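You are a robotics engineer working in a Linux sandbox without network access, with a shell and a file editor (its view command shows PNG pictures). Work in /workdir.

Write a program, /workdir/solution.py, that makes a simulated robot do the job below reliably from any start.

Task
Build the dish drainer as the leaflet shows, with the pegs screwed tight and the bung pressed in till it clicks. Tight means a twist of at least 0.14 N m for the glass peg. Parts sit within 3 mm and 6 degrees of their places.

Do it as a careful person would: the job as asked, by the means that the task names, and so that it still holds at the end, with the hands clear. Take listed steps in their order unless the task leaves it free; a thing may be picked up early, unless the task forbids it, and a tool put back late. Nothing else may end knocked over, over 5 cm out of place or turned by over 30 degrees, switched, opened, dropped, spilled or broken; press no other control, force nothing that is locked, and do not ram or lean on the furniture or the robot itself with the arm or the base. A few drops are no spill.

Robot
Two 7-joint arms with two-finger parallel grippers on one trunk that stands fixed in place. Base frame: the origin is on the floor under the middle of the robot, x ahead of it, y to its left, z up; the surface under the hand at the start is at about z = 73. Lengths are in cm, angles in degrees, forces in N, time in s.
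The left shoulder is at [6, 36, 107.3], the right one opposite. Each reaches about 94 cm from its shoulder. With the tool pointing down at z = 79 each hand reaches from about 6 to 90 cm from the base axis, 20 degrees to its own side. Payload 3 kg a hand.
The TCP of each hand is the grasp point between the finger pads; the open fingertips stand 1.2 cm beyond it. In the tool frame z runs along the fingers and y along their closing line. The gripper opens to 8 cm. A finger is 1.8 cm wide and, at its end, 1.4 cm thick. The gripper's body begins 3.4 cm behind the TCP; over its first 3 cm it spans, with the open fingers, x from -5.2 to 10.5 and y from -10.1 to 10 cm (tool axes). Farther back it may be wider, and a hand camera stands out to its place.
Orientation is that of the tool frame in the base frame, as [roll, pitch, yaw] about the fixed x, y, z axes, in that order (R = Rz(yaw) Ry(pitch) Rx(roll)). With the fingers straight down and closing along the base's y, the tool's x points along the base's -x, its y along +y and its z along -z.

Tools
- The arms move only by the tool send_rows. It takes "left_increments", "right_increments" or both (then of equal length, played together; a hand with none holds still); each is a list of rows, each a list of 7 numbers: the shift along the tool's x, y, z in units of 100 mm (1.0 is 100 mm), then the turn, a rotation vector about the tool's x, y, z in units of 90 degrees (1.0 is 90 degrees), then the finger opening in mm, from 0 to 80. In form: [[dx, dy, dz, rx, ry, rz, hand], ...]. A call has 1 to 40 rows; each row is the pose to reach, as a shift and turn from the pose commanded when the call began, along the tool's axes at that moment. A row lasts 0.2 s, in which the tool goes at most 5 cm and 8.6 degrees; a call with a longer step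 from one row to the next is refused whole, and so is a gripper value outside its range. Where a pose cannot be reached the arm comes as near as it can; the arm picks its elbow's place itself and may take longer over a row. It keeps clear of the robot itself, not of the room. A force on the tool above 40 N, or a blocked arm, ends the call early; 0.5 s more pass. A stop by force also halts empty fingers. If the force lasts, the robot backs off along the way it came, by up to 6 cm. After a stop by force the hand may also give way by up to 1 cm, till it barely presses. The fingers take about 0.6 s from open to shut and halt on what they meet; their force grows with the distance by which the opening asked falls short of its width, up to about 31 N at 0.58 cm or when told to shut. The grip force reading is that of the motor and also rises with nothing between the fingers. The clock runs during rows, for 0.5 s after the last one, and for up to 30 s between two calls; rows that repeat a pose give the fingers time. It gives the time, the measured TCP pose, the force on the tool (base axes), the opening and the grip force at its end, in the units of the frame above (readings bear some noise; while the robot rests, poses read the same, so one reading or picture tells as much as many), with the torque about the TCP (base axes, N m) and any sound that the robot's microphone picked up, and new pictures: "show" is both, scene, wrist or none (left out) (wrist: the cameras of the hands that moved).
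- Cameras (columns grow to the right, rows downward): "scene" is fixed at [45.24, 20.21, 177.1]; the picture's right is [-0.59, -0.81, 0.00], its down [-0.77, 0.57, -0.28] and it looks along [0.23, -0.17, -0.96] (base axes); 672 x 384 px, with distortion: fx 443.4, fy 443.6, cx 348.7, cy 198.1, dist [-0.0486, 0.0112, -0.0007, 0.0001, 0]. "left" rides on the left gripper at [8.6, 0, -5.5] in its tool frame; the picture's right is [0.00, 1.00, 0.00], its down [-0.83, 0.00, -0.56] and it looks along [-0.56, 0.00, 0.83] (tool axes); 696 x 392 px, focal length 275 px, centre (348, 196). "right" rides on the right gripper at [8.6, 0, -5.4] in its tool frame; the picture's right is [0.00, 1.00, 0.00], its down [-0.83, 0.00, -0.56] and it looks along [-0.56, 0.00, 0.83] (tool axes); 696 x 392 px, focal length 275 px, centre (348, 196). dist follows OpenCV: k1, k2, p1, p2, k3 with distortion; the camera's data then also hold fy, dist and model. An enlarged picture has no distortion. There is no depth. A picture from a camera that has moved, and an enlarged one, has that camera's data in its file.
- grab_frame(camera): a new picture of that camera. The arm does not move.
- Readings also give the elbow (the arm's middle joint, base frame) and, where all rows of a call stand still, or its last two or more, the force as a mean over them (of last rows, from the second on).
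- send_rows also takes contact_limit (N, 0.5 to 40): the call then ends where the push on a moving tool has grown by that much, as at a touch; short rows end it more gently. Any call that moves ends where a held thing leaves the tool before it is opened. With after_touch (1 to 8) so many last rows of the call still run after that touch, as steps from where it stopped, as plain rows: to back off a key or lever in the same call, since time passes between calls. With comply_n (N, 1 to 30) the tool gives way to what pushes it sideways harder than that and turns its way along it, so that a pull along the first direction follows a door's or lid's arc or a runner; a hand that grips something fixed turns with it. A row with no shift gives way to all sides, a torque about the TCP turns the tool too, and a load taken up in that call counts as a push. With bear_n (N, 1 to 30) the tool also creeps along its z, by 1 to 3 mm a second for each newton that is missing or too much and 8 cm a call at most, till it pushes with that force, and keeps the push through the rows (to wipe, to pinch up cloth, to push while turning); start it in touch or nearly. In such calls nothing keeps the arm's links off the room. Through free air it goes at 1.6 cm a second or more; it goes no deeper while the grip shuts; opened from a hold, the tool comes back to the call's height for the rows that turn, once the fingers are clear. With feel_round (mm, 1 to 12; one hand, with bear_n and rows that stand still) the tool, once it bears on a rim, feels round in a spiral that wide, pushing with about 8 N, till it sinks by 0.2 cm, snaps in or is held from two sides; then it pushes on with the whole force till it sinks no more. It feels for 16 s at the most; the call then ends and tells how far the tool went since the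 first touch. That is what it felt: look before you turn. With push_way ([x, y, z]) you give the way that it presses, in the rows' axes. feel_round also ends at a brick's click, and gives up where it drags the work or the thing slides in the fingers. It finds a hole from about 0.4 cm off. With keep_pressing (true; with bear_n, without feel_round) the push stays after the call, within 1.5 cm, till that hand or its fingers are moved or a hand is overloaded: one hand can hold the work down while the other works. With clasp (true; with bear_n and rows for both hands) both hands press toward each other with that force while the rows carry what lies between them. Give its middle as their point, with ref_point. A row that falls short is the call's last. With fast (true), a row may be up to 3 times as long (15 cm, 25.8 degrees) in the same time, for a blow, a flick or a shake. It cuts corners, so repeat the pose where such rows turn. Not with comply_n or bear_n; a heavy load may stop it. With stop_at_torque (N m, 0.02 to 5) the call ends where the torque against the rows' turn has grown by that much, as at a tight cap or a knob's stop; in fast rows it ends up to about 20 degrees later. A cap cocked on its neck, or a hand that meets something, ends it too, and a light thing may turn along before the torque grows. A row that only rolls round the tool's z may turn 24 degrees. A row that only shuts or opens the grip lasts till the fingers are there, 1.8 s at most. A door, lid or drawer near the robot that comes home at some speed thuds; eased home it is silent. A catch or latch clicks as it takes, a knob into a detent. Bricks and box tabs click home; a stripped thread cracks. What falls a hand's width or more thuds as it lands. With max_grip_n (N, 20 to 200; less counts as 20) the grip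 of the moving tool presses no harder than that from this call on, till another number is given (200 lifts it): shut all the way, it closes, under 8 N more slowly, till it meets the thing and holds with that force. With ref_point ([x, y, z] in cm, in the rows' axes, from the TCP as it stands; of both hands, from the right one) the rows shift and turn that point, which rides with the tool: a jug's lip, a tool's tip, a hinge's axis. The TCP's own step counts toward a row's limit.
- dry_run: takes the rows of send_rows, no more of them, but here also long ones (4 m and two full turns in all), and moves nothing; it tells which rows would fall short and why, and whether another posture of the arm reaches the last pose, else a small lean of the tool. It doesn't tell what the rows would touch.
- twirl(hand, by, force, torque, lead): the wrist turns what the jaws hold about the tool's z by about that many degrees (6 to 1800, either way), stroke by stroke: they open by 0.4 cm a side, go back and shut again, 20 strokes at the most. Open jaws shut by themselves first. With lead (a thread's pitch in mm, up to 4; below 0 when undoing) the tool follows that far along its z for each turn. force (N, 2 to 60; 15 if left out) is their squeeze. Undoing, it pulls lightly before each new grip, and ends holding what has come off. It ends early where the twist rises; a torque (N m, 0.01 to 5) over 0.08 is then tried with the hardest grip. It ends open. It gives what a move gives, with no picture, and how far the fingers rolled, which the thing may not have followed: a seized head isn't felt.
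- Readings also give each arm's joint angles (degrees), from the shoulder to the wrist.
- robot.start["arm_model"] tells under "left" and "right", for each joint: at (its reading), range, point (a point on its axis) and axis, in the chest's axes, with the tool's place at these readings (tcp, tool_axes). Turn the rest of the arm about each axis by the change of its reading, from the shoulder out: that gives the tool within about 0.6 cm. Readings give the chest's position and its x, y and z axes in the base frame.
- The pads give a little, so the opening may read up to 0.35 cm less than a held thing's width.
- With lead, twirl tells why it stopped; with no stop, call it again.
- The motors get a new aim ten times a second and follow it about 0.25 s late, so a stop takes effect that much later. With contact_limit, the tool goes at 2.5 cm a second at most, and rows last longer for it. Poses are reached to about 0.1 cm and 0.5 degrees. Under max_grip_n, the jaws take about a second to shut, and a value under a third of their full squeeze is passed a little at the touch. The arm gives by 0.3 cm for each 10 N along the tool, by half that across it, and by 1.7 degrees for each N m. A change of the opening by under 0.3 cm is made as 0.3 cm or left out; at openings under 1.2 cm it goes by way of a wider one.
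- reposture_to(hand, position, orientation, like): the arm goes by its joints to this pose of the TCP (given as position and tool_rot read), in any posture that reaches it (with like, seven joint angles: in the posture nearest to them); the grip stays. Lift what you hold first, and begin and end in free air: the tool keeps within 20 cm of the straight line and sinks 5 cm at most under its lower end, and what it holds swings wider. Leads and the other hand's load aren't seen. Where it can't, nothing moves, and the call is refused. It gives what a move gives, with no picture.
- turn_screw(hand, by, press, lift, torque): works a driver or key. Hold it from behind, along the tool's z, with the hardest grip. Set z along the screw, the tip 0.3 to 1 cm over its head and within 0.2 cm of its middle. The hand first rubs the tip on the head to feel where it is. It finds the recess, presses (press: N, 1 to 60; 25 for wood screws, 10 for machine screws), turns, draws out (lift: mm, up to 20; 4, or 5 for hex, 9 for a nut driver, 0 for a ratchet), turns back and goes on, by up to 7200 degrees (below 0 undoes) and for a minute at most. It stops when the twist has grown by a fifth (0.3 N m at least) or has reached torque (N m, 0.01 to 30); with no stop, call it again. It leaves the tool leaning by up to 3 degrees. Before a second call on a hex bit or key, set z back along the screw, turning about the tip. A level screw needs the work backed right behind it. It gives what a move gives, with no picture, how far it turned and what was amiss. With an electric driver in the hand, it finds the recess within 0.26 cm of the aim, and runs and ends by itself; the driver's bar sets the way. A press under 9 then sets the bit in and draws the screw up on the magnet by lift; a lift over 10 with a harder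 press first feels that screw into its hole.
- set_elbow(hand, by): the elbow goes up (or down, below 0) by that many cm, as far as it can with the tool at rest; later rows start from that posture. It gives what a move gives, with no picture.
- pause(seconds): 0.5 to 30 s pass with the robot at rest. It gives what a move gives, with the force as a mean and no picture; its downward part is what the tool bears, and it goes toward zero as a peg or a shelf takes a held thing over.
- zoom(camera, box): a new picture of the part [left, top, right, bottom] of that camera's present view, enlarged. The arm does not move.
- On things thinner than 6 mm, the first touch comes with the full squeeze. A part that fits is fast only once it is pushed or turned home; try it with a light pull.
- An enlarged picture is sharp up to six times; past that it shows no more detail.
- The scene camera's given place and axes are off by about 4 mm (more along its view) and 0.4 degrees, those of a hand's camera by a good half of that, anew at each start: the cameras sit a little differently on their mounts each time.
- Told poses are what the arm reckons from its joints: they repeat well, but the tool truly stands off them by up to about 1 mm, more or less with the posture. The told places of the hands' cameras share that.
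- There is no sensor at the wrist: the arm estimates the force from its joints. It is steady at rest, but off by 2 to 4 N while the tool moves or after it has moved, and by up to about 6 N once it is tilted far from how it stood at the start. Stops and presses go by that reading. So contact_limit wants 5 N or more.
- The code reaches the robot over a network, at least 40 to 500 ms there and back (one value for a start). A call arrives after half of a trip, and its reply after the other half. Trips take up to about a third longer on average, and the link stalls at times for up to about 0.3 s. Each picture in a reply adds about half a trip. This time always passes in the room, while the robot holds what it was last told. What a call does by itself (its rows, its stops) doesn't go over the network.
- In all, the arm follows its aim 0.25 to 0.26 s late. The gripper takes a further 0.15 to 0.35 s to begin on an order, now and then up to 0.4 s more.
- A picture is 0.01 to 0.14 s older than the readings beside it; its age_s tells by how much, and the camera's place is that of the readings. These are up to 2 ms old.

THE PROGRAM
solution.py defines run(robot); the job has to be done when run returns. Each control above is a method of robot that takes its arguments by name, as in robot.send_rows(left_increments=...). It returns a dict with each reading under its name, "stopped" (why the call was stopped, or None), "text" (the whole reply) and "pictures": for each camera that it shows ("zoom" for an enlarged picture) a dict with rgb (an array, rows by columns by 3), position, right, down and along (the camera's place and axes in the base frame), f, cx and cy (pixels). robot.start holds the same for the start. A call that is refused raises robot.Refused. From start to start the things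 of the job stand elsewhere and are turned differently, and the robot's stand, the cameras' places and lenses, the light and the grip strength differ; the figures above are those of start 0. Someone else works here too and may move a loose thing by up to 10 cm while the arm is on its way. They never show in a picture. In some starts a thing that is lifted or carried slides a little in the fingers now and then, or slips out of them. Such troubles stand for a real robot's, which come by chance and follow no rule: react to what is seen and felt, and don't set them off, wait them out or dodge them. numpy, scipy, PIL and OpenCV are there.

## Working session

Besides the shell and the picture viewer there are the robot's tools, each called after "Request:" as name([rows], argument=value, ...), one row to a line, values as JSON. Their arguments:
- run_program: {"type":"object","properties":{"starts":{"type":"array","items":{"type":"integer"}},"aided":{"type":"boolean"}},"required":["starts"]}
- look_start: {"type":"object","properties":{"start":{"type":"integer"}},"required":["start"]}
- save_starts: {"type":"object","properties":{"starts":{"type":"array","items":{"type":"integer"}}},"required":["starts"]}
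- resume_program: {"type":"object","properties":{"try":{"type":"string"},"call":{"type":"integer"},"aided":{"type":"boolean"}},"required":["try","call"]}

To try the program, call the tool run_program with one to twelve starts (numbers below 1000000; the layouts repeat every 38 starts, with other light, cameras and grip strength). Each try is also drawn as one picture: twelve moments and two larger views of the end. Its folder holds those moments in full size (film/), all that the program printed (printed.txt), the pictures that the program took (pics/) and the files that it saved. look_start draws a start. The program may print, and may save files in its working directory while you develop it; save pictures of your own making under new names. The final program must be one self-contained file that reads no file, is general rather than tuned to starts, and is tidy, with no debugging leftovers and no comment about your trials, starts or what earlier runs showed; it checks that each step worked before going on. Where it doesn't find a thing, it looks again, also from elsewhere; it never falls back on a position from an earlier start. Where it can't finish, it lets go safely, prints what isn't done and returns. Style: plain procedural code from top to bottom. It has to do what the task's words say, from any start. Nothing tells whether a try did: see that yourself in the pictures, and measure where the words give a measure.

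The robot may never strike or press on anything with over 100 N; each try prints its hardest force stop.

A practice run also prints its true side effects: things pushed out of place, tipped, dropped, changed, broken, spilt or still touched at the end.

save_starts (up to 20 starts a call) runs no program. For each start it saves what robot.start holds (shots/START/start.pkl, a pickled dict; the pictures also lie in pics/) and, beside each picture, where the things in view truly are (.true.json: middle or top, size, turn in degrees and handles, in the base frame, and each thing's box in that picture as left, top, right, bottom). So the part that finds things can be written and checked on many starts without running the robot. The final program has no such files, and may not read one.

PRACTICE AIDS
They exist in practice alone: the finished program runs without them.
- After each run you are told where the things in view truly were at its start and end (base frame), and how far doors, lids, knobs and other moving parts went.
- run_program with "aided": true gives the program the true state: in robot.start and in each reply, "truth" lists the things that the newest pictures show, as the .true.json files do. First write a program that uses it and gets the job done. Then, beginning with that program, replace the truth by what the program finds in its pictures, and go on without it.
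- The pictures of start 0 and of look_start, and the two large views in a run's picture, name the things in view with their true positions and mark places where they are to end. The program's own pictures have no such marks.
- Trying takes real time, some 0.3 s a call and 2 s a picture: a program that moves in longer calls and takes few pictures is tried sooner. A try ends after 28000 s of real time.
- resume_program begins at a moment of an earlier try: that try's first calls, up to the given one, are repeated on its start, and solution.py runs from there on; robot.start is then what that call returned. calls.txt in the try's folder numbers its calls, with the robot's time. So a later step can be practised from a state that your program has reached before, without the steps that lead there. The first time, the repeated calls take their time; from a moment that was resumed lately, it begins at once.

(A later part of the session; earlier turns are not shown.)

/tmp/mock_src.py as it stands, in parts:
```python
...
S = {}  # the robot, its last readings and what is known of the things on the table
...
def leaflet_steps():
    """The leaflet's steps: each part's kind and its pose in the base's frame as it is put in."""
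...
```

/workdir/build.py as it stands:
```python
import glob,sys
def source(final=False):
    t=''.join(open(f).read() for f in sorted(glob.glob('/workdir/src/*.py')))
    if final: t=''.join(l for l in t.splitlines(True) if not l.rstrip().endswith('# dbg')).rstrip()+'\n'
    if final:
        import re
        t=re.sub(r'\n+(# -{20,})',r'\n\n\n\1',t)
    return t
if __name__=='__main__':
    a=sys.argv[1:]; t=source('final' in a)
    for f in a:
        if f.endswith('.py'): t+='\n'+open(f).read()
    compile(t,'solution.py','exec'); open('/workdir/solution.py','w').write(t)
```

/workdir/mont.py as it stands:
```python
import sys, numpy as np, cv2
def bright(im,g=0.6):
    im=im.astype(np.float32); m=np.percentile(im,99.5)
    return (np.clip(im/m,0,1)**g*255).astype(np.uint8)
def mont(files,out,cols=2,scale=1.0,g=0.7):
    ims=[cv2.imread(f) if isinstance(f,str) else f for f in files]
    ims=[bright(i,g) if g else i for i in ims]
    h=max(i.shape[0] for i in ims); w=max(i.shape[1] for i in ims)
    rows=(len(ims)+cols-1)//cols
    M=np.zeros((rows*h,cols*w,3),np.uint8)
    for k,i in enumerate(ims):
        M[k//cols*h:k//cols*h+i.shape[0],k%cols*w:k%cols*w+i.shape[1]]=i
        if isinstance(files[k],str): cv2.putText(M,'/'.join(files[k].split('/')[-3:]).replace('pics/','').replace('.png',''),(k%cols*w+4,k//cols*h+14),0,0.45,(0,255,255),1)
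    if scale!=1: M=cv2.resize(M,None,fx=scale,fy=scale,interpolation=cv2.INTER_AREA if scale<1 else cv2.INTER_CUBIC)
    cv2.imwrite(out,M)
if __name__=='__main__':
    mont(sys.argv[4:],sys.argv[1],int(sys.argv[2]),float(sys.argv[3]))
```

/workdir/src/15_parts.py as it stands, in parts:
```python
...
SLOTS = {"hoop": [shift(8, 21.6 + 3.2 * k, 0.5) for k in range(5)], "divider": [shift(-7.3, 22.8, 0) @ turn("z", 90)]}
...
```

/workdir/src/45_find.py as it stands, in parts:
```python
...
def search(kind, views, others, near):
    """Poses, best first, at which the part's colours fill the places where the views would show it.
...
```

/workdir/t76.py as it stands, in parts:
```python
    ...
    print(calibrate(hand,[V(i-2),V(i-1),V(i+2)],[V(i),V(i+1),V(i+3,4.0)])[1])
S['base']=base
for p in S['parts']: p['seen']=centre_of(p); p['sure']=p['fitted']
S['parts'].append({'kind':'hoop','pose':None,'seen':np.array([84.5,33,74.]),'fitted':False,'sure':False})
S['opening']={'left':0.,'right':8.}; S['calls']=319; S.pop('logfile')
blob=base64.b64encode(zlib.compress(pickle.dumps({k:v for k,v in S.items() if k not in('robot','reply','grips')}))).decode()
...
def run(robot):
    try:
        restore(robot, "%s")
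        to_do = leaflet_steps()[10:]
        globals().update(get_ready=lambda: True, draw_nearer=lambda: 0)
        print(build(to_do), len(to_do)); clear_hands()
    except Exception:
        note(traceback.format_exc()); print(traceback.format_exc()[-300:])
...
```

```bash
cd /workdir && python3 - <<'EOF'
t=open('t76.py').read()
t=t.replace("S['base']=base\nfor","S['base']=base\ndel S['parts'][8:10]\nS['parts']+=[{'kind':'hoop','pose':S['board']@SLOTS['hoop'][k],'fitted':False} for k in (2,4)]\nfor").replace("p['sure']=p['fitted']","p['sure']=p['kind']!='bung' and p['kind']!='holder'").replace("leaflet_steps()[10:]","leaflet_steps()[8:]")
open('t76.py','w').write(t)
EOF
python3 t76.py; python3 build.py e16.py
```

```text
[3, 4, 12, 13]
calibrated right [ 0.14  0.29  0.04  0.13 -0.19 -0.22] base [76.4   8.68 74.01  0.    0.01  0.14] 0.9930167597765364
0.9930167597765364
calibrated left [ 0.05  0.11  0.21 -0.14 -0.23 -0.07] base [76.5   8.61 74.01 -0.   -0.01  0.15] 0.9779411764705882
0.9779411764705882
```

Request:
resume_program(try="025_start380021", call=319)

```text
start 380021: the program ran to its end; ended at 1456 s after 257 calls; force stops 0; side effects: none; picture: runs/028_start380021/film.png
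truly, at the start (base frame, cm): beech rail middle [77.5, -12.7, 75.0], turned 0.0 degrees; beech rail middle [77.5, -18.5, 75.0], turned 0.0 degrees; plate hoop middle [84.5, 42.9, 78.8], turned -90.0 degrees; plate hoop middle [84.5, 39.7, 78.8], turned -90.0 degrees; plate hoop middle [84.5, 36.5, 78.8], turned -90.0 degrees; plate hoop middle [84.5, 33.3, 78.8], turned -90.0 degrees; plate hoop middle [84.5, 30.1, 78.8], turned -90.0 degrees; cutlery holder middle [69.7, 48.5, 78.2], turned 46.0 degrees; cutlery divider middle [69.2, 31.3, 79.2], turned -90.0 degrees; glass peg middle [66.0, -25.0, 78.3], turned 90.0 degrees; glass peg middle [71.8, -25.0, 78.3], turned 90.0 degrees; glass peg middle [77.6, -25.0, 78.3], turned 90.0 degrees; glass peg middle [83.4, -25.0, 78.3], turned 90.0 degrees; drain bung middle [88.8, -29.3, 75.1], turned -88.0 degrees; bottle pump middle [65.0, 82.0, 79.6], turned 0.0 degrees; palm brush middle [73.0, 82.5, 77.4], turned 90.0 degrees
truly, at the end (base frame, cm): beech rail middle [77.3, 12.5, 76.6], turned -90.0 degrees; beech rail middle [66.3, 12.5, 76.6], turned 90.0 degrees; plate hoop middle [71.8, 15.8, 80.6], turned -90.0 degrees; plate hoop middle [71.8, 18.9, 80.6], turned 90.0 degrees; plate hoop middle [71.8, 12.6, 80.6], turned -90.0 degrees; plate hoop middle [71.8, 6.2, 80.6], turned -90.0 degrees; plate hoop middle [71.8, 9.3, 80.6], turned -90.0 degrees; cutlery holder middle [51.7, 20.1, 77.5], turned 0.0 degrees; cutlery divider middle [69.1, 31.3, 79.2], turned -90.0 degrees; glass peg middle [77.3, 22.9, 81.9], turned 116.0 degrees; glass peg middle [66.3, 2.2, 81.9], turned 92.0 degrees; glass peg middle [77.3, 2.3, 81.9], turned 107.0 degrees; glass peg middle [66.3, 22.8, 81.9], turned 117.0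 degrees; drain bung middle [68.3, -5.2, 76.1], turned 21.0 degrees
the next bung could not be found or fitted 3
```

```bash
cd /workdir && grep -vE "^[0-9.]+ #[0-9]+    [lr] |pic " runs/028_start380021/log.txt | cut -c1-190 | awk '{print}' | sed -n 1,140p | grep -vE "socket|base q|in place hoop"
```

```text
944.5 #319 CHECKPOINT ready call 319
950.2 #325 find hoop 1.67 [91.16 32.17 73.95] [ 0.54 -0.84  0.03] yaw 32.7
959.5 #331 find hoop 1.66 [91.1  32.15 73.97] [ 0.54 -0.84  0.03] yaw 32.5
959.5 #331 leg hoop left 5.0 True [84.46 36.5  83.03  0.   -7.5   0.    0.  ] [71.76 12.5  84.73  0.   -7.5   0.    0.  ]
969.0 #333 take hoop left q0.94 [-0.05  0.17 -0.01  0.52 -0.02  0.11] [84.45 36.67 74.49]
977.8 #339 in hand hoop q0.96 [ 0.02 -0.    0.02  0.43 -0.98 -0.06]
982.7 #341 insert hoop short 0.09 of 1.4
985.0 #342 insert pushed short 0.06 0
991.6 #348 STEP 8 hoop
991.6 #348 CHECKPOINT s8 call 348
1000.9 #354 find holder 2.01 [69.77 48.78 78.22] [-0.01  0.15  0.99] yaw 136.7
1000.9 #354 leg holder left 5.8 True [ 69.72  49.37  82.1   -8.54  -0.74   0.   -43.62] [ 51.5   8.5  81.4  -0.    0.    0.  -90. ]
1009.8 #356 take holder left q0.99 [ 0.03  0.12 -0.02  0.57 -0.16  0.09] [69.72 48.05 73.78]
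1017.8 #361 LOST holder stopped in row 4 (left hand): the held thing left the tool; the commanded pose is now the measured one
1017.8 #361 leg hoop left 5.1 True [84.46 42.9  83.03  0.   -7.5   0.   -0.  ] [71.72 15.79 84.76  0.02 -7.5   0.    0.16]
1020.0 #363 take hoop left q0.93 [-0.05  0.11 -0.01  0.17 -0.03  0.15] [84.45 43.01 74.49]
1028.8 #369 in hand hoop q0.95 [-0.02  0.    0.04  0.47 -0.22 -0.01]
1035.6 #373 insert hoop short 0.07 of 1.4
1037.6 #374 insert pushed short 0.07 0
1043.6 #380 STEP 9 hoop
1043.6 #380 CHECKPOINT s9 call 380
1052.2 #386 find holder 2.04 [70.84 51.   77.98] [-0.    0.12  0.99] yaw 138.1
1065.8 #393 find holder 1.98 [70.79 50.96 78.  ] [-0.01  0.11  0.99] yaw 138.2
1065.8 #393 leg holder left 5.6 True [ 70.76  51.41  81.9   -6.47  -0.43   0.   -41.99] [ 51.5   8.5  81.4  -0.    0.    0.  -90. ]
1077.2 #395 take holder left q0.97 [ 0.04  0.1  -0.02  0.6  -0.16 -0.  ] [70.72 50.41 73.54]
1088.3 #401 in hand holder q0.81 [-0.11 -0.   -0.01 -0.1  -0.44 -0.06]
1095.2 #405 leg hoop left 34.9 True [ 84.43  32.39  75.4   -1.45  -1.26   0.   -57.32] [ 45.9   16.26  83.09  -1.9   -5.     0.   -89.92]
1098.4 #407 take hoop left q0.83 [ 0.03 -0.05 -0.04 -0.73 -0.04  0.05] [88.8  35.78 73.78]
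1110.4 #414 in hand hoop q0.97 [ 0.01  0.01 -0.02  0.88 -0.18 -0.08]
1149.5 #420 leg hoop left 4.6 True [51.5   8.5  82.55 -0.   -0.    0.   -0.  ] [71.75 18.97 84.77 -0.   -0.    0.    0.2 ]
1152.5 #422 take hoop left q0.01 [ 1.02  0.1  -0.   -0.02 -0.   -0.24] [50.48  8.4  74.02]
1160.1 #429 find hoop 0.99 [51.64 10.47 78.2 ] [0. 0. 1.] yaw -179.7
1171.0 #435 find hoop 1.25 [51.65 10.48 78.23] [ 0. -0.  1.] yaw -179.7
1171.0 #435 leg holder right 4.5 True [51.5  8.5 81.4  0.  -0.   0.  90. ] [51.5 20.5 81.4  0.  -0.   0.  90. ]
1180.5 #438 take holder right q0.74 [-0.34 -0.07  0.03  0.06  0.72 -0.26] [51.43  8.84 73.03]
1190.3 #445 in hand holder q0.74 [ 0.1  -0.01  0.01  0.16 -0.16  0.17]
1197.3 #449 leg hoop right 4.8 True [51.65 10.48 82.5   0.    0.   -0.    0.25] [51.5  20.47 82.55  5.   -0.    0.   -0.  ]
1200.2 #451 take hoop right q0.04 [ 1.01 -0.19 -0.    0.07 -0.    0.82] [50.64 10.67 73.97]
1212.3 #461 find hoop 0.91 [51.78 22.19 78.18] [0. 0. 1.] yaw -179.0
1222.0 #467 find hoop 1.32 [51.75 22.14 78.26] [0. 0. 1.] yaw 1.0
1222.0 #467 leg hoop right 14.9 True [51.75 22.14 83.33 -0.    0.    0.    0.96] [51.5  20.4  83.35  5.   -0.    0.   -0.  ]
1230.7 #470 take hoop right q0.78 [-0.08  0.12 -0.    0.34  0.02  0.15] [51.67 22.26 74.  ]
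1240.2 #477 in hand hoop q0.69 [-0.04 -0.    0.02  1.01  0.15  0.11]
1240.2 #477    slid? q0.81 [ 0.04  0.01  0.32  1.3  -3.79  0.02]
1240.2 #477    slid? q0.74 [-0.01  0.    0.4   1.32 -4.45  0.08]
1240.2 #477    slid? q0.85 [-0.1  -0.    0.51  1.01 -5.22 -0.01]
1279.0 #483 leg hoop left 5.1 True [51.5  20.5  82.55 -0.   -0.    0.   -0.  ] [71.75 18.97 84.77 -0.   -0.    0.    0.2 ]
1285.7 #488 take hoop left q0.81 [ 0.15  0.05 -0.01  0.17 -0.04  0.73] [51.35 20.45 74.01]
1294.8 #494 in hand hoop q0.93 [-0.01  0.    0.   -0.07 -0.09 -0.12]
1300.1 #496 insert hoop short 0.03 of 1.4
1302.3 #497 insert pushed short 0.03 0
1309.3 #503 STEP 10 hoop
1309.3 #503 CHECKPOINT s10 call 503
1319.7 #511 find bung 2.15 [ 88.72 -29.09  75.23] [-0.01 -0.01  1.  ] yaw -68.9
1319.7 #511 leg bung right 11.5 True [ 88.47 -29.13  76.45   2.04 -15.24   0.     6.08] [ 66.22  -3.3   77.14  10.56  10.65  -0.   135.23]
1338.4 #514 take bung right q0.92 [ 0.03 -0.01 -0.   -0.04 -0.03 -0.8 ] [ 88.72 -29.12  74.13]
1352.1 #522 in hand bung q1.00 [ 0.02  0.    0.11 -0.03  0.42  0.01]
1355.4 #524 insert bung short 0.79 of 0.8
1359.5 #525 insert pushed short 0.43 0
1362.6 #528 in place bung q0.17 [-0.   -0.02 -0.12  0.17 -0.06 -0.  ]
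1374.6 #538 in place bung q0.25 [ 0.01 -0.01 -0.5   0.08  0.12  0.01]
1374.6 #538 in place bung q0.17 [-0.01 -0.01  0.55 -0.03 -0.02 -0.  ]
1374.6 #538 in place bung q0.31 [ 0.01 -0.01  0.4   0.08  0.18 -0.  ]
1382.3 #545 find bung 1.62 [68.13 -5.14 75.8 ] [0. 0. 1.] yaw -42.3
1396.2 #552 find bung 1.47 [68.15 -5.08 75.8 ] [ 0. -0.  1.] yaw -53.5
1396.2 #552 leg bung left 17.7 True [ 68.7   -5.51  77.15   0.     0.    -0.   -38.47] [ 66.28  -3.6   77.32   0.    -0.     0.   -59.82]
1420.4 #557 take bung left q0.48 [ 0.06  0.07  0.   -0.01  0.01  0.64] [68.24 -5.09 74.7 ]
1430.8 #565 find bung 1.67 [68.1  -5.02 75.8 ] [0. 0. 1.] yaw -36.2
1444.5 #572 find bung 1.52 [68.16 -5.21 75.9 ] [ 0.98  0.18 -0.  ] yaw -79.7
1444.5 #572 drag bung inf left [0. 3. 0.]
1444.5 #572 drag bung inf left [0. 3. 0.]
```

View /workdir/runs/028_start380021/film.png

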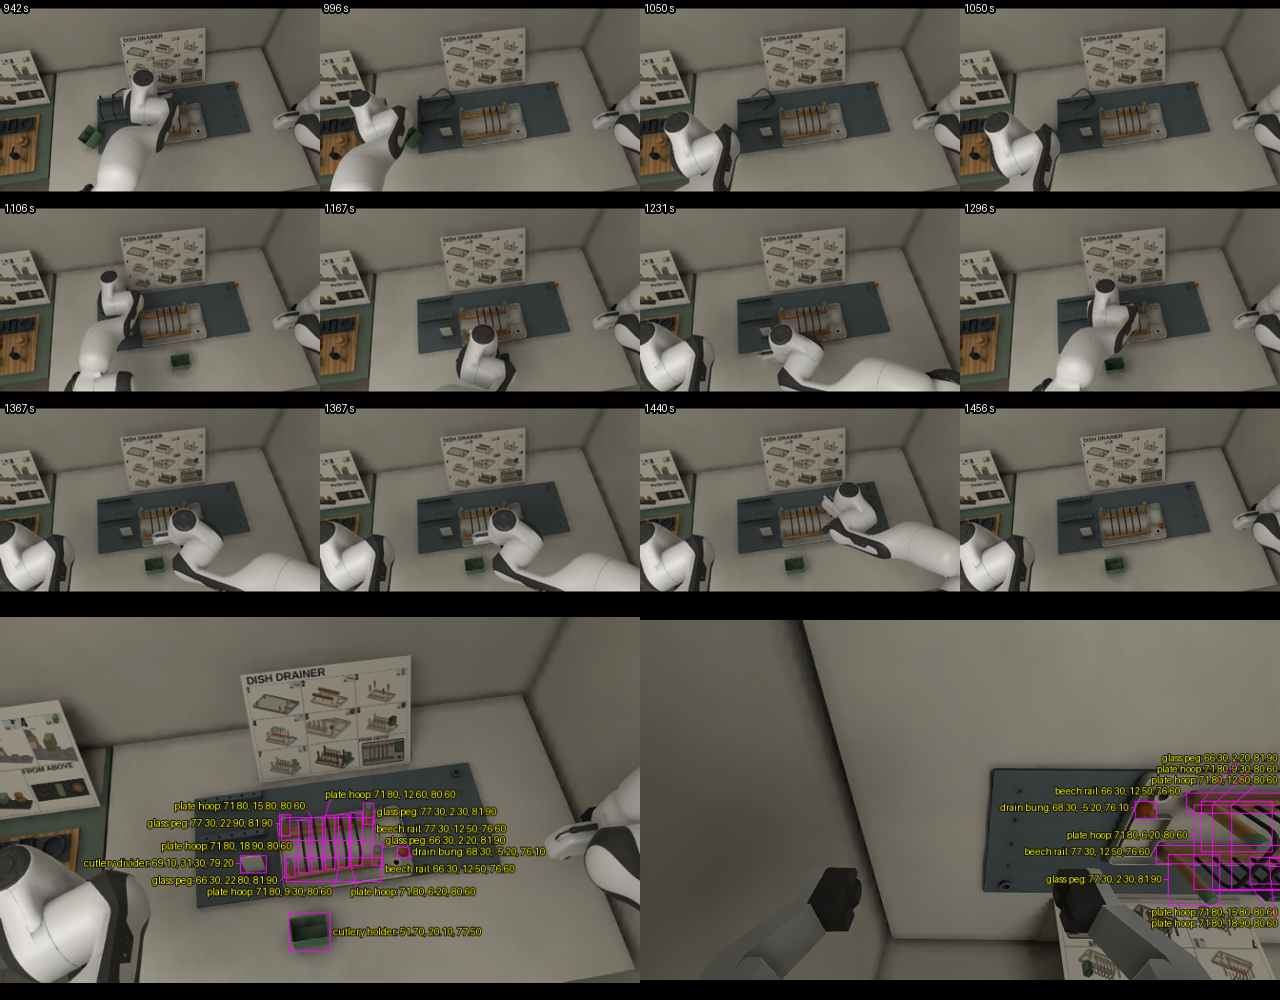

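```bash
cd /workdir && awk '$1>=1338 && $1<=1363' runs/028_start380021/log.txt | cut -c1-330; echo; grep -hE "insert pushed|pressed home" runs/02[134]_*/log.txt | awk '$6>0 || /pressed/' | grep -v "^$" | awk '$NF!=0 || /pressed/' | head -0; for d in runs/019_* runs/021_* runs/023_* runs/024_*; do echo -n "$d: "; awk '/ leg bung/{f=1} /STEP 11/{f=0} f&&/ leg bung|insert |pressed home|in hand bung/{sub(/^[0-9.]+ #[0-9]+ /,""); if ($1=="leg") {n=split($0,a,/[\[\]]/); split(a[4],b," "); printf "LEG lean(%d,%d) ", b[4],b[5]} else if ($1=="in") printf "q%s ",substr($4,2); else printf "%s; ", $0}' $d/log.txt | sed 's/insert //g; s/ of 0.8//g; s/short //g' | cut -c1-200; echo; done
```

```text
1338.4 #513    r 3 [ 87.77 -29.22  84.31] y6 t15 e [ 0.09  0.02 -0.03] [ 0.1  0.4 -0.2] F [-0.4  0.8 -0.9] T [ 0.07 -0.36  0.02] w 3.62 q [  4  60   0  63   1  42  -2  37 -34 116] fast=True 
1338.4 #514 pic right d0514 f551 w 3.62
1338.4 #514 take bung right q0.92 [ 0.03 -0.01 -0.   -0.04 -0.03 -0.8 ] [ 88.72 -29.12  74.13]
1339.7 #515    r 2 [ 87.68 -29.32  79.39] y6 t15 e [ 0.   -0.07  0.05] [-0.4 -0.1  0.3] F [-0.3  1.   1.9] T [-0.1  -0.03 -0.01] w 3.62 q [  5  65   0  61   0  38  -1  38 -33 113]  
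1341.7 #516    r 7 [ 88.46 -29.16  76.37] y5 t15 e [-0.   -0.01 -0.07] [ 0.1 -0.1 -0.2] F [-0.1 -0.7  1.1] T [-0.04 -0.11 -0.08] w 3.62 q [  5  72   0  53   1  39  -1  38 -33 109] contact=8 
1342.9 #517    r 1 [ 88.46 -29.16  76.39] y5 t16 e [0.   0.   0.02] [ 0.  -0.1 -0.1] F [-0.3  0.   1.9] T [-0.17 -0.18 -0.08] w 2.16 q [  5  72   0  53   1  39  -1  38 -33 109]  
1344.4 #518    r 4 [ 88.45 -29.13  79.36] y5 t15 e [-0.01  0.03 -0.03] [-0.   0.1  0.1] F [-2.  -1.1 -0.7] T [ 0.13 -0.17 -0.08] w 2.16 q [  5  68   0  57   1  40  -1  38 -33 112]  
1347.9 #519    r 14 [ 76.24 -14.97  85.3 ] y77 t7 e [ 0.02 -0.04  0.03] [ 0.  -0.3  0. ] F [-0.8 -1.5  0.4] T [ 0.27 -0.4   0.08] w 2.16 q [  2  48  18  83  -9  48 -57  35 -33 123] fast=False 
1348.9 #520    r 0 [ 76.25 -14.93  85.34] y77 t7 e [0. 0. 0.] [0. 0. 0.] F [-2.2  0.2  0.6] T [ 0.02 -0.42  0.12] w 2.16 q [  2  48  18  83  -9  48 -57  35 -33 123] set_elbow right hand out of reach, approached as far as the arm can: row 1
1352.1 #521    r 13 [66.16 -3.32 79.29] y135 t15 e [-0.06 -0.01 -0.07] [ 0.2  0.2 -0.3] F [-1.1 -0.2  0.7] T [-0.07 -0.22  0.1 ] w 2.23 q [  -1   54   32   88  -15   50 -103   36  -32  120] fast=False 
1352.1 #522 pic right d0522 f275 w 2.23
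1352.1 #522 in hand bung q1.00 [ 0.02  0.    0.11 -0.03  0.42  0.01]
1352.1 #522 base q0.79 [-0.22  0.11  0.02  0.   -0.    0.08] [-4.92  0.71  0.07  0.   -0.    0.31]
1352.1 #522 socket q1.00 [-0.01 -0.02  0.    0.    0.    0.  ]
1353.4 #523    r 2 [66.02 -3.19 78.32] y135 t15 e [0.   0.04 0.02] [-0.2  0.   0.1] F [0.8 2.7 2. ] T [-0.35  0.05  0.1 ] w 2.26 q [   0   55   32   88  -16   50 -104   36  -32  120]  
1355.4 #524    r 11 [66.01 -3.22 77.99] y135 t15 e [-0.01 -0.03  1.19] [-0. -0.  0.] F [-0.9  1.1  0.6] T [-0.19 -0.05  0.18] w 2.26 q [   0   55   32   88  -16   50 -104   36  -32  120] contact=7 stopped in row 7 (right hand): the force on the tool changed by as much as was asked; the commanded pose now lies on the row's line, 
1355.4 #524 insert bung short 0.79 of 0.8
1359.5 #525    r 20 [66.65 -3.72 77.63] y135 t15 e [ 0.64 -0.5   1.98] [-0.  -0.6 -0.2] F [-0.3 -1.9  4.3] T [-0.09  0.09 -0.01] w 2.26 q [   0   56   32   87  -16   49 -104   36  -32  119] contact=27 stopped in row 17 (right hand): the force on the tool changed by as much as was asked; the commanded pose now lies on the row's l
1359.5 #525 insert pushed short 0.43 0
1361.0 #526    r 1 [66.65 -3.74 77.62] y135 t15 e [ 0.   -0.02 -0.01] [ 0.1  0.1 -0. ] F [-0.4  0.4 -0.4] T [-0.1   0.07 -0.02] w 3.65 q [   0   56   32   87  -16   49 -104   36  -32  119]  
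1362.6 #527    r 5 [67.14 -4.22 85.32] y135 t15 e [-0.05  0.08 -0.2 ] [-0. -0.  0.] F [-0.9  1.3  0.8] T [-0.01 -0.19  0.04] w 3.65 q [  -3   48   34   88  -14   55 -104   34  -33  123]  
1362.6 #528 pic right d0528 f275 w 3.65
1362.6 #528 base q0.83 [ 0.01  0.02  0.01  0.   -0.    0.03] [-4.92  0.73  0.09  0.   -0.    0.34]
1362.6 #528 in place bung q0.17 [-0.   -0.02 -0.12  0.17 -0.06 -0.  ]

runs/019_start20: LEG lean(6,3) q0.98 bung 0.71; pushed -0.03 1; 

runs/019_start21: LEG lean(15,16) q0.60 q0.60 bung 0.84; pushed 0.35 0; pressed home 0.03 1; 

runs/019_start22: LEG lean(-7,0) q0.86 LEG lean(0,0) q1.00 LEG lean(26,26) q0.90 q1.00 bung 0.64; pushed 0.39 0; pressed home 0.05 1; 

runs/019_start23: LEG lean(0,0) q0.91 bung 0.76; pushed 0.05 1; 

runs/019_start24: LEG lean(0,0) q0.98 bung 0.89; pushed 0.09 1; 

runs/019_start25: LEG lean(21,21) q0.69 LEG lean(27,25) q0.95 q0.86 bung 0.67; pushed -0.03 1; 

runs/019_start26: LEG lean(6,3) q0.98 bung 0.79; pushed -0.01 1; 

runs/019_start27: LEG lean(52,29) q0.69 bung 0.58; pushed -0.09 1; 

runs/019_start28: LEG lean(-52,0) q1.00 LEG lean(45,25) q0.64 bung 0.91; pushed 0.54 0; pressed home 0.14 1; 

runs/019_start29: LEG lean(15,16) q0.58 bung 0.78; pushed 0.49 0; pressed home 0.09 1; 

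runs/019_start30: LEG lean(0,15) q0.10 LEG lean(0,0) q1.00 LEG lean(26,26) q0.95 q1.00 bung 0.69; pushed 0.11 1; 

runs/019_start31: LEG lean(0,0) q0.96 bung 0.90; pushed 0.03 1; 

runs/021_start152: LEG lean(0,0) q0.98 bung 0.74; pushed -0.00 1; 

runs/021_start154: LEG lean(21,21) q1.00 q1.00 bung 0.66; pushed 0.63 0; LEG lean(0,0) q0.94 bung 0.72; pushed -0.05 1; 

runs/021_start155: LEG lean(10,10) q0.98 bung 0.81; pushed 0.11 1; 

runs/021_start156: LEG lean(0,0) LEG lean(0,0) q1.00 LEG lean(26,26) q1.00 q1.00 bung 0.90; pushed 0.48 0; pressed home 0.08 1; 

runs/021_start157: LEG lean(0,0) q0.65 bung 0.95; pushed 0.40 0; pressed home 0.15 1; 

runs/021_start160: LEG lean(5,5) q0.77 LEG lean(26,26) q1.00 q1.00 bung 0.88; pushed 0.62 0; pressed home 0.09 1; 

runs/021_start161: LEG lean(0,0) q0.98 bung 0.75; pushed 0.13 1; 

runs/021_start164: LEG lean(16,15) q0.60 bung 0.76; pushed 0.21 0; pressed home 0.10 1; 

runs/021_start166: LEG lean(19,11) q0.60 bung 0.57; pushed 0.05 0; pressed home 0.13 1; 

runs/021_start167: LEG lean(45,26) q0.63 bung 0.79; pushed 0.71 0; wiggled 0.72; bung 0.72; pushed 0.71 0; wiggled 0.75; bung 0.75; pushed 0.73 0; LEG lean(16,15) q0.59 bung 0.73; pushed -0.10 1; 

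runs/021_start174: LEG lean(-7,0) q0.89 LEG lean(0,0) q1.00 LEG lean(30,21) q0.95 q1.00 bung 0.65; pushed 0.22 0; pressed home -0.00 1; 

runs/021_start177: LEG lean(21,21) q0.67 LEG lean(26,26) q0.95 q0.95 bung 0.63; pushed 0.06 1; 

runs/023_start191: LEG lean(21,21) q1.00 q1.00 bung 0.63; pushed 0.25 0; pressed home 0.05 1; 

runs/023_start196: LEG lean(5,5) q0.72 LEG lean(32,18) q1.00 q1.00 bung 0.70; pushed 0.19 0; pressed home 0.05 1; 

runs/023_start197: LEG lean(0,0) q0.98 bung 0.91; pushed 0.68 0; wiggled 0.50; bung 0.50; pushed -0.19 1; 

runs/023_start200: LEG lean(0,0) q1.00 bung 0.87; pushed 0.03 1; 

runs/023_start201: LEG lean(5,5) q1.00 LEG lean(26,26) q1.00 q1.00 bung 0.68; pushed 0.12 1; 

runs/023_start203: LEG lean(-52,0) q1.00 LEG lean(-37,37) q0.40 LEG lean(5,-5) q0.94 bung 0.78; pushed 0.40 0; pressed home 0.10 1; 

runs/023_start206: LEG lean(0,0) q1.00 bung 0.73; pushed -0.03 1; 

runs/023_start207: LEG lean(21,-21) q0.63 LEG lean(51,30) q0.60 bung 0.98; pushed 0.13 1; 

runs/023_start208: LEG lean(45,25) q0.58 bung 1.24; pushed 1.22 0; wiggled 1.25; bung 1.25; pushed 1.21 0; wiggled 1.38; bung 1.38; pushed 1.20 0; LEG lean(5,-5) LEG lean(5,-5) q0.57 bung 0.91; pushed 0.66 0; wiggled 0.

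runs/023_start209: LEG lean(-37,-12) q0.20 LEG lean(0,0) q0.95 LEG lean(32,18) q1.00 q1.00 bung 0.79; pushed 0.76 0; wiggled 0.78; bung 0.78; pushed 0.45 0; pressed home 0.05 1; 

runs/023_start210: LEG lean(6,3) q1.00 bung 0.62; pushed -0.07 1; 

runs/023_start211: LEG lean(16,15) q0.74 bung 0.82; pushed 0.04 1; 

runs/024_start228: LEG lean(0,0) q0.98 bung 0.66; pushed -0.04 1; 

runs/024_start235: LEG lean(0,0) q0.96 bung 0.74; pushed 0.03 1; 

runs/024_start246: LEG lean(-44,-23) q0.67 LEG lean(5,-5) q0.98 bung 0.70; pushed 0.65 0; wiggled 0.57; bung 0.57; pushed 0.58 0; pressed home 0.09 1; 

runs/024_start251: LEG lean(0,0) q0.98 bung 0.86; pushed -0.01 1; 

runs/024_start252: LEG lean(0,0) q0.98 bung 0.89; pushed 0.04 1; 

runs/024_start254: LEG lean(6,3) q0.96 bung 0.72; pushed 0.05 1; 

runs/024_start255: LEG lean(-15,0) q0.95 LEG lean(32,18) q0.95 q0.85 bung 0.65; pushed 0.49 0; pressed home 0.07 1; 

runs/024_start256: LEG lean(-52,0) q1.00 LEG lean(45,26) q0.51 bung 1.10; pushed 1.09 0; wiggled 1.10; bung 1.10; pushed 1.09 0; wiggled 1.08; bung 1.08; pushed 1.08 0; pressed home 0.05 1; 

runs/024_start257: LEG lean(10,10) q0.56 bung 0.74; pushed 0.73 0; wiggled 0.59; bung 0.59; pushed 0.23 0; pressed home 0.10 1; 

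runs/024_start258: LEG lean(0,0) q1.00 bung 0.72; pushed 0.23 0; pressed home 0.15 1; 

runs/024_start259: LEG lean(5,-5) q0.98 bung 0.84; pushed 0.20 1; 

runs/024_start284: LEG lean(45,25) q0.62 bung 0.72; pushed 0.67 0; wiggled 0.67; bung 0.67; pushed 0.65 0; pressed home 0.07 1; 
```

```bash
cd /workdir && ls runs/028_start380021/d05[12]*.jpg; python3 mont.py /tmp/m.png 2 1.0 runs/028_start380021/d0514.jpg runs/028_start380021/d0522.jpg runs/028_start380021/d0528.jpg runs/028_start380021/d0557.jpg
```

```text
runs/028_start380021/d0511.jpg
runs/028_start380021/d0514.jpg
runs/028_start380021/d0522.jpg
runs/028_start380021/d0528.jpg
```

```bash
cd /workdir && awk '$1>=1355 && $1<=1360' runs/028_start380021/log.txt | cut -c150-700; python3 mont.py /tmp/m.png 2 1.0 runs/028_start380021/d0514.jpg runs/028_start380021/d0522.jpg runs/028_start380021/d0528.jpg runs/028_start380021/d0557.jpg; ls -la /tmp/m.png
```

```text
2   88  -16   50 -104   36  -32  120] contact=7 stopped in row 7 (right hand): the force on the tool changed by as much as was asked; the commanded pose now lies on the row's line, as far along as the tool got

  32   87  -16   49 -104   36  -32  119] contact=27 stopped in row 17 (right hand): the force on the tool changed by as much as was asked; the commanded pose now lies on the row's line, as far along as the tool got

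-rw-r--r-- 1 agent agent 1394429 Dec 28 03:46 /tmp/m.png
```

View /tmp/m.png

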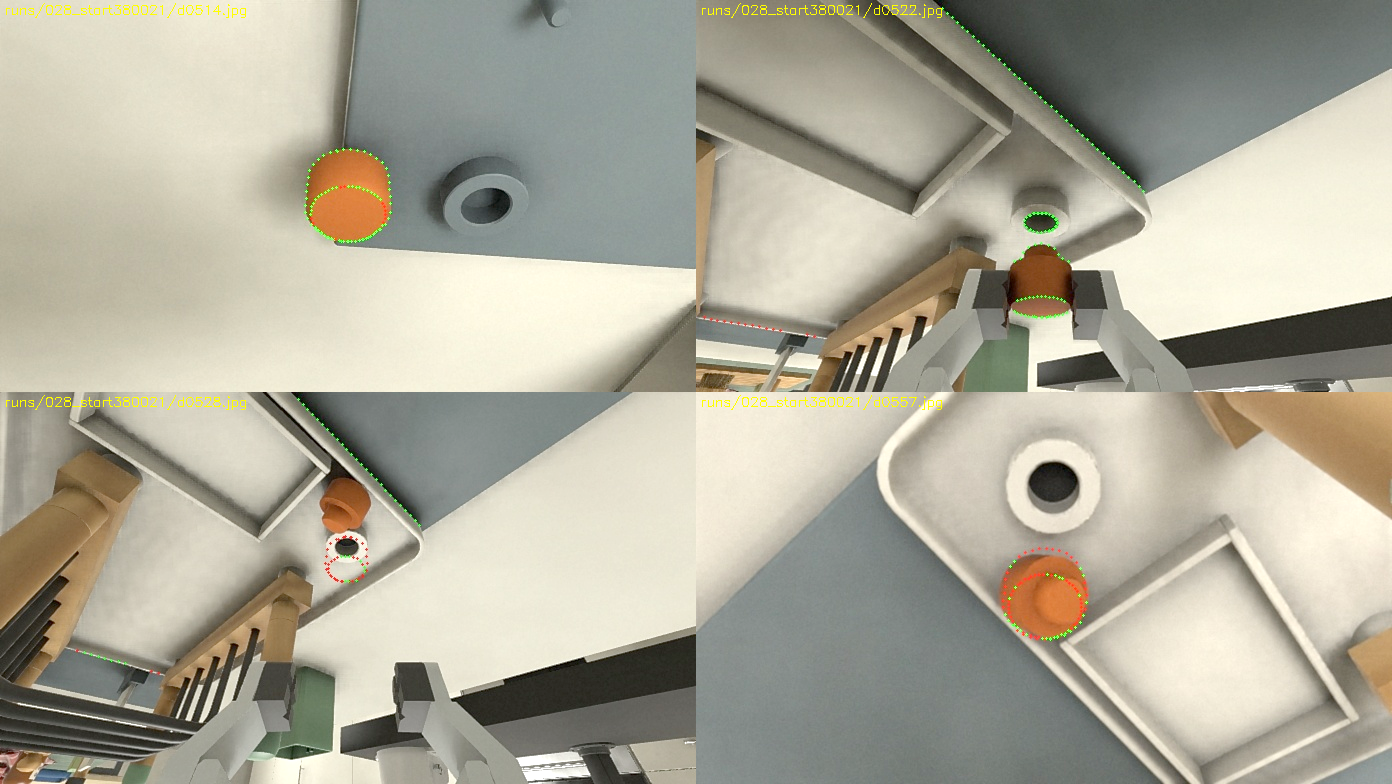

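```bash
cd /workdir && cat > t77.py <<'EOF'
import glob,re,numpy as np
for d in sorted(glob.glob('runs/019_*')+glob.glob('runs/02[1348]_*')):
    L=open(d+'/log.txt').read().split('\n'); on=False; out=[]
    for i,l in enumerate(L):
        if ' leg bung' in l: on=True
        if 'STEP 11' in l: on=False
        if not on: continue
        m=re.search(r'y(-?\d+) t(\d+) e \[(.*?)\] \[(.*?)\] F \[(.*?)\] T .* w ([\d.]+) .*contact=(\d+)',l)
        if m and int(m[7])>=22:
            e=np.array(m[3].split(),float); out.append('%s t%s lat%.2f w%s%s%s'%(m[7],m[2],np.hypot(*e[:2]),m[6],' SNAP'*('snap' in l),' nostop'*('stopped in' not in l)))
        if 'in place bung' in l: out.append('['+l.split()[5]+' z'+l.split('[')[1].split()[2]+']')
    print(d[5:],' | '.join(out)[:220])
EOF
python3 t77.py
```

```text
019_start20 27 t7 lat0.04 w2.23 SNAP | [q0.80 z0.13]
019_start21 27 t23 lat0.13 w2.3 | [q0.30 z-0.6] | [q0.69 z-0.06] | [q0.84 z-0.14] | [q0.80 z-0.51] | 31 t0 lat0.09 w0.0 SNAP
019_start22 27 t37 lat0.02 w2.24 | [q0.61 z0.15] | 31 t0 lat0.35 w0.0 SNAP
019_start23 27 t0 lat0.01 w2.24 SNAP | [q0.84 z0.08]
019_start24 27 t0 lat0.03 w2.28 SNAP | [q0.78 z0.04]
019_start25 27 t38 lat0.05 w2.25 SNAP | [q0.88 z0.03]
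019_start26 27 t8 lat0.11 w2.27 SNAP | [q0.80 z0.13]
019_start27 27 t60 lat0.03 w2.26 SNAP | [q0.61 z0.1]
019_start28 27 t54 lat0.01 w2.27 | [q0.60 z0.05] | 31 t0 lat0.08 w0.0 SNAP
019_start29 27 t22 lat0.13 w2.28 | [q0.92 z-0.06] | 31 t0 lat0.06 w0.0 SNAP
019_start30 27 t38 lat0.01 w2.28 SNAP | [q0.81 z0.09]
019_start31 27 t0 lat0.06 w2.27 SNAP | [q0.77 z0.06]
021_start152 27 t0 lat0.06 w2.26 SNAP | [q0.82 z0.05]
021_start154 27 t30 lat0.01 w2.27 | [q0.46 z0.11] | [q0.71 z0.18] | [q0.79 z0.43] | [q0.49 z0.34] | 27 t0 lat0.06 w2.27 SNAP | [q0.76 z0.07]
021_start155 27 t14 lat0.01 w2.25 SNAP | [q0.78 z0.17]
021_start156 27 t38 lat0.08 w2.27 | [q0.20 z-0.09] | [q0.78 z-0.02] | [q0.74 z0.19] | [q0.13 z-0.02] | 31 t0 lat0.03 w0.0 SNAP
021_start157 27 t9 lat0.03 w2.26 | [q0.81 z-0.23] | 31 t0 lat0.04 w0.0 SNAP
021_start160 27 t38 lat0.08 w2.28 | [q0.78 z0.21] | 31 t0 lat0.14 w0.0 SNAP
021_start161 27 t0 lat0.01 w2.28 SNAP | [q0.81 z0.09]
021_start164 27 t22 lat0.05 w2.27 | [q0.83 z-0.34] | 31 t0 lat0.11 w0.0 SNAP
021_start166 27 t31 lat0.04 w2.29 | [q0.63 z-0.53] | 31 t0 lat0.20 w0.0 SNAP
021_start167 27 t53 lat0.05 w2.24 | 31 t53 lat0.03 w2.24 | 35 t53 lat0.05 w2.24 | [q0.47 z0.31] | [q0.45 z0.1] | [q0.69 z0.5] | [q0.68 z0.48] | 27 t22 lat0.10 w2.24 SNAP | [q0.90 z-0.11]
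021_start174 27 t38 lat0.01 w2.24 | [q0.91 z-0.34] | 31 t0 lat0.09 w0.0 SNAP
021_start177 27 t37 lat0.01 w2.29 SNAP | [q0.79 z0.09]
023_start191 27 t30 lat0.01 w2.26 | [q0.92 z-0.25] | 31 t0 lat0.10 w0.0 SNAP
023_start196 27 t38 lat0.02 w2.28 | [q0.76 z-0.38] | 31 t0 lat0.02 w0.0 SNAP
023_start197 27 t0 lat0.09 w2.28 | 31 t1 lat0.21 w2.28 SNAP
023_start200 27 t0 lat0.02 w2.3 SNAP
023_start201 27 t38 lat0.01 w2.27 SNAP
023_start203 27 t8 lat0.08 w2.31 | [q0.79 z-0.15] | 31 t0 lat0.05 w0.0 SNAP
023_start206 27 t0 lat0.01 w2.24 SNAP
023_start207 27 t61 lat0.07 w2.27 SNAP
023_start208 27 t51 lat0.09 w2.26 | 31 t51 lat0.01 w2.26 | 35 t51 lat0.03 w2.26 | [q0.54 z0.39] | [q0.52 z-0.02] | [q0.70 z0.34] | [q0.76 z0.39] | 27 t7 lat0.46 w2.53 | 31 t7 lat0.17 w2.53 | [q0.25 z0.19] | [q0.48 z-0.28] | [q0.31 z-
023_start209 27 t38 lat0.09 w2.26 | 31 t38 lat0.01 w2.26 | [q0.70 z-0.09] | 31 t0 lat0.07 w0.0 SNAP
023_start210 27 t8 lat0.01 w2.26 SNAP
023_start211 27 t22 lat0.11 w2.26 SNAP
024_start228 27 t0 lat0.01 w2.27 SNAP
024_start235 27 t0 lat0.01 w2.27 SNAP
024_start246 27 t7 lat0.06 w2.3 | 31 t7 lat0.12 w2.3 | [q0.83 z0.23] | 31 t0 lat0.11 w0.0 SNAP
024_start251 27 t1 lat0.03 w2.25 SNAP
024_start252 27 t0 lat0.14 w2.27 SNAP
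024_start254 27 t8 lat0.09 w2.28 SNAP
024_start255 27 t38 lat0.02 w2.24 | [q0.85 z-0.18] | 31 t0 lat0.06 w0.0 SNAP
024_start256 27 t49 lat0.10 w2.28 | 31 t50 lat0.03 w2.28 | 35 t50 lat0.04 w2.28 | [q0.40 z0.48] | 31 t0 lat0.24 w0.0 SNAP
024_start257 27 t15 lat0.05 w2.28 | 31 t15 lat0.01 w2.3 | [q0.90 z-0.27] | 31 t0 lat0.07 w0.0 SNAP
024_start258 27 t0 lat0.01 w2.26 | [q0.76 z-0.32] | 31 t0 lat0.01 w0.0 SNAP
024_start259 27 t7 lat0.14 w2.28 SNAP
024_start284 27 t53 lat0.03 w2.25 | 31 t53 lat0.04 w2.25 | [q0.53 z0.2] | 31 t0 lat0.07 w0.0 SNAP
028_start380021 27 t15 lat0.81 w2.26 | [q0.17 z-0.12] | [q0.25 z-0.5] | [q0.17 z0.55] | [q0.31 z0.4]
```

```bash
cd /workdir && sed -i "s/glob.glob('runs\/019_\*')+glob.glob('runs\/02\[1348\]_\*')/glob.glob(sys.argv[1])/; s/^import glob/import sys,glob/; s/int(m\[7\])>=22/int(m[7])>=10/" t77.py && python3 t77.py 'runs/01[13678]_*' | cut -c1-200; python3 t77.py 'runs/020_*' | cut -c1-200; grep -h "pressed home" runs/0*/log.txt | awk '{print $NF, ($(NF-1)<0.18)}' | sort | uniq -c
```

```text
011_start0 [q0.75 z1.13]
011_start12 
011_start13 [q0.77 z1.08]
011_start5 [q0.78 z1.09]
013_start0 22 t0 lat0.00 w2.25 SNAP | [q0.80 z0.06]
013_start10 22 t0 lat0.01 w2.28 SNAP | [q0.87 z0.04]
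013_start12 
013_start13 
013_start15 22 t38 lat0.00 w2.28 | 22 t38 lat0.02 w2.28 | 22 t37 lat0.01 w2.28 | 22 t38 lat0.02 w2.28 | 22 t38 lat0.01 w2.28 | 22 t38 lat0.01 w2.28 | 22 t38 lat0.02 w2.28 | 22 t38 lat0.01 w2.28 | 22 t
013_start18 22 t61 lat0.10 w2.25 | 22 t60 lat0.22 w2.27 | 22 t61 lat0.06 w2.27 | 22 t60 lat0.22 w2.25 | 33 t0 lat0.36 w1.0 SNAP | [q0.83 z0.07]
013_start2 22 t29 lat0.01 w2.3 | 22 t29 lat0.01 w2.3 | 22 t30 lat0.01 w2.3 | 22 t29 lat0.02 w2.3 | 22 t29 lat0.02 w2.3 | 22 t30 lat0.01 w2.3 | 22 t30 lat0.01 w2.3 | 22 t30 lat0.02 w2.3 | 22 t29 lat0.1
013_start3 
013_start4 22 t39 lat0.01 w2.28 SNAP | [q0.42 z0.14] | [q0.73 z0.04] | [q0.88 z0.2] | [q0.53 z0.11]
013_start5 22 t15 lat0.06 w2.27 SNAP | [q0.67 z0.16]
013_start8 22 t37 lat0.01 w2.3 | 33 t0 lat0.10 w0.0 SNAP | [q0.79 z0.08]
013_start9 
016_start1 27 t19 lat0.12 w2.27 SNAP | [q0.84 z0.01]
016_start11 27 t36 lat0.04 w2.24 | [q0.91 z-0.39] | 31 t0 lat0.12 w0.0 SNAP
016_start13 27 t8 lat0.02 w2.26 | [q0.76 z-0.16] | 31 t0 lat0.07 w0.0 SNAP
016_start14 27 t29 lat0.02 w2.24 | [q0.78 z0.11] | 31 t0 lat0.06 w0.0 SNAP
016_start16 27 t0 lat0.01 w2.28 SNAP | [q0.84 z0.07]
016_start17 27 t60 lat0.12 w2.24 SNAP | [q0.57 z0.11]
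016_start18 27 t53 lat0.04 w2.25 | 27 t53 lat0.02 w2.25 | 27 t53 lat0.04 w2.25 | [q0.52 z0.28] | 31 t0 lat0.05 w0.0 SNAP
016_start19 
016_start3 
016_start6 27 t38 lat0.03 w2.3 | 27 t38 lat0.01 w2.3 | 27 t38 lat0.02 w2.3 | [q0.75 z0.21] | 31 t0 lat0.07 w0.0 SNAP
016_start7 27 t0 lat0.01 w2.25 SNAP | [q0.76 z0.06]
016_start9 27 t7 lat0.01 w2.27 SNAP | [q0.76 z0.12]
017_start0 27 t0 lat0.04 w2.28 SNAP | [q0.76 z0.07]
017_start10 27 t0 lat0.04 w2.28 | 27 t0 lat0.12 w2.24 | [q0.65 z0.2] | 31 t0 lat0.40 w0.0 | 36 t0 lat0.37 w0.0 | 27 t15 lat0.05 w2.28 | 27 t15 lat0.01 w2.28 SNAP | [q0.73 z0.06]
017_start13 27 t37 lat0.06 w2.23 SNAP | [q0.84 z-0.02]
017_start15 27 t50 lat0.03 w2.28 | [q0.53 z0.15] | 31 t0 lat0.18 w0.0 SNAP
017_start17 27 t56 lat0.08 w2.24 | 27 t57 lat0.11 w2.28 SNAP | [q0.55 z0.17]
017_start19 27 t38 lat0.01 w2.3 | [q0.88 z-0.15] | 31 t0 lat0.20 w0.0 SNAP
017_start2 27 t31 lat0.03 w2.3 | 27 t31 lat0.01 w2.3 | 27 t31 lat0.02 w2.3 | [q0.84 z0.27] | 31 t0 lat0.11 w0.0 SNAP
017_start3 27 t8 lat0.04 w2.28 SNAP | [q0.80 z0.09]
017_start4 27 t8 lat0.02 w2.26 SNAP | [q0.70 z0.08]
017_start5 27 t38 lat0.02 w2.27 | [q0.87 z-0.16] | 31 t0 lat0.03 w0.0 SNAP
017_start8 27 t38 lat0.03 w2.3 | [q0.88 z-0.25] | 31 t0 lat0.08 w0.0 SNAP
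017_start9 27 t8 lat0.03 w2.27 SNAP | [q0.80 z0.08]
018_start0 
018_start1 
018_start11 
018_start14 
018_start15 
018_start16 
018_start18 
018_start2 
018_start5 
018_start6 
018_start7 
018_start9 
020_start114 27 t1 lat0.03 w2.26 SNAP | [q0.80 z0.06]
020_start115 27 t37 lat0.03 w2.28 | [q0.53 z0.26] | 31 t0 lat0.29 w0.0 SNAP
020_start116 27 t31 lat0.11 w2.28 | [q0.90 z-0.22] | 31 t0 lat0.05 w0.0 SNAP
020_start119 27 t37 lat0.03 w2.3 | [q0.86 z-0.13] | 31 t0 lat0.12 w0.0 SNAP
020_start120 27 t38 lat0.01 w2.26 | [q0.89 z-0.06] | 31 t0 lat0.13 w0.0 SNAP
020_start121 
020_start123 27 t53 lat0.44 w2.21 | [q0.30 z-0.13] | [q0.31 z-0.04] | [q0.41 z0.12] | [q0.36 z-0.14] | 27 t45 lat0.14 w2.27 SNAP | [q0.42 z0.17] | [q0.76 z0.2] | [q0.88 z0.22] | [q0.77 z-0.02]
020_start125 27 t38 lat0.03 w2.27 | [q0.88 z-0.02] | 31 t0 lat0.09 w0.0 SNAP
020_start128 27 t30 lat0.05 w2.28 | 27 t31 lat0.10 w2.3 | 27 t31 lat0.05 w2.3 | [q0.24 z-0.11] | [q0.22 z-0.06] | [q0.20 z0.74] | [q0.22 z0.34]
020_start135 27 t15 lat0.02 w2.27 SNAP | [q0.84 z0.01]
020_start139 
020_start143 
      1 0 0
      2 0 1
      3 1 0
     37 1 1
```

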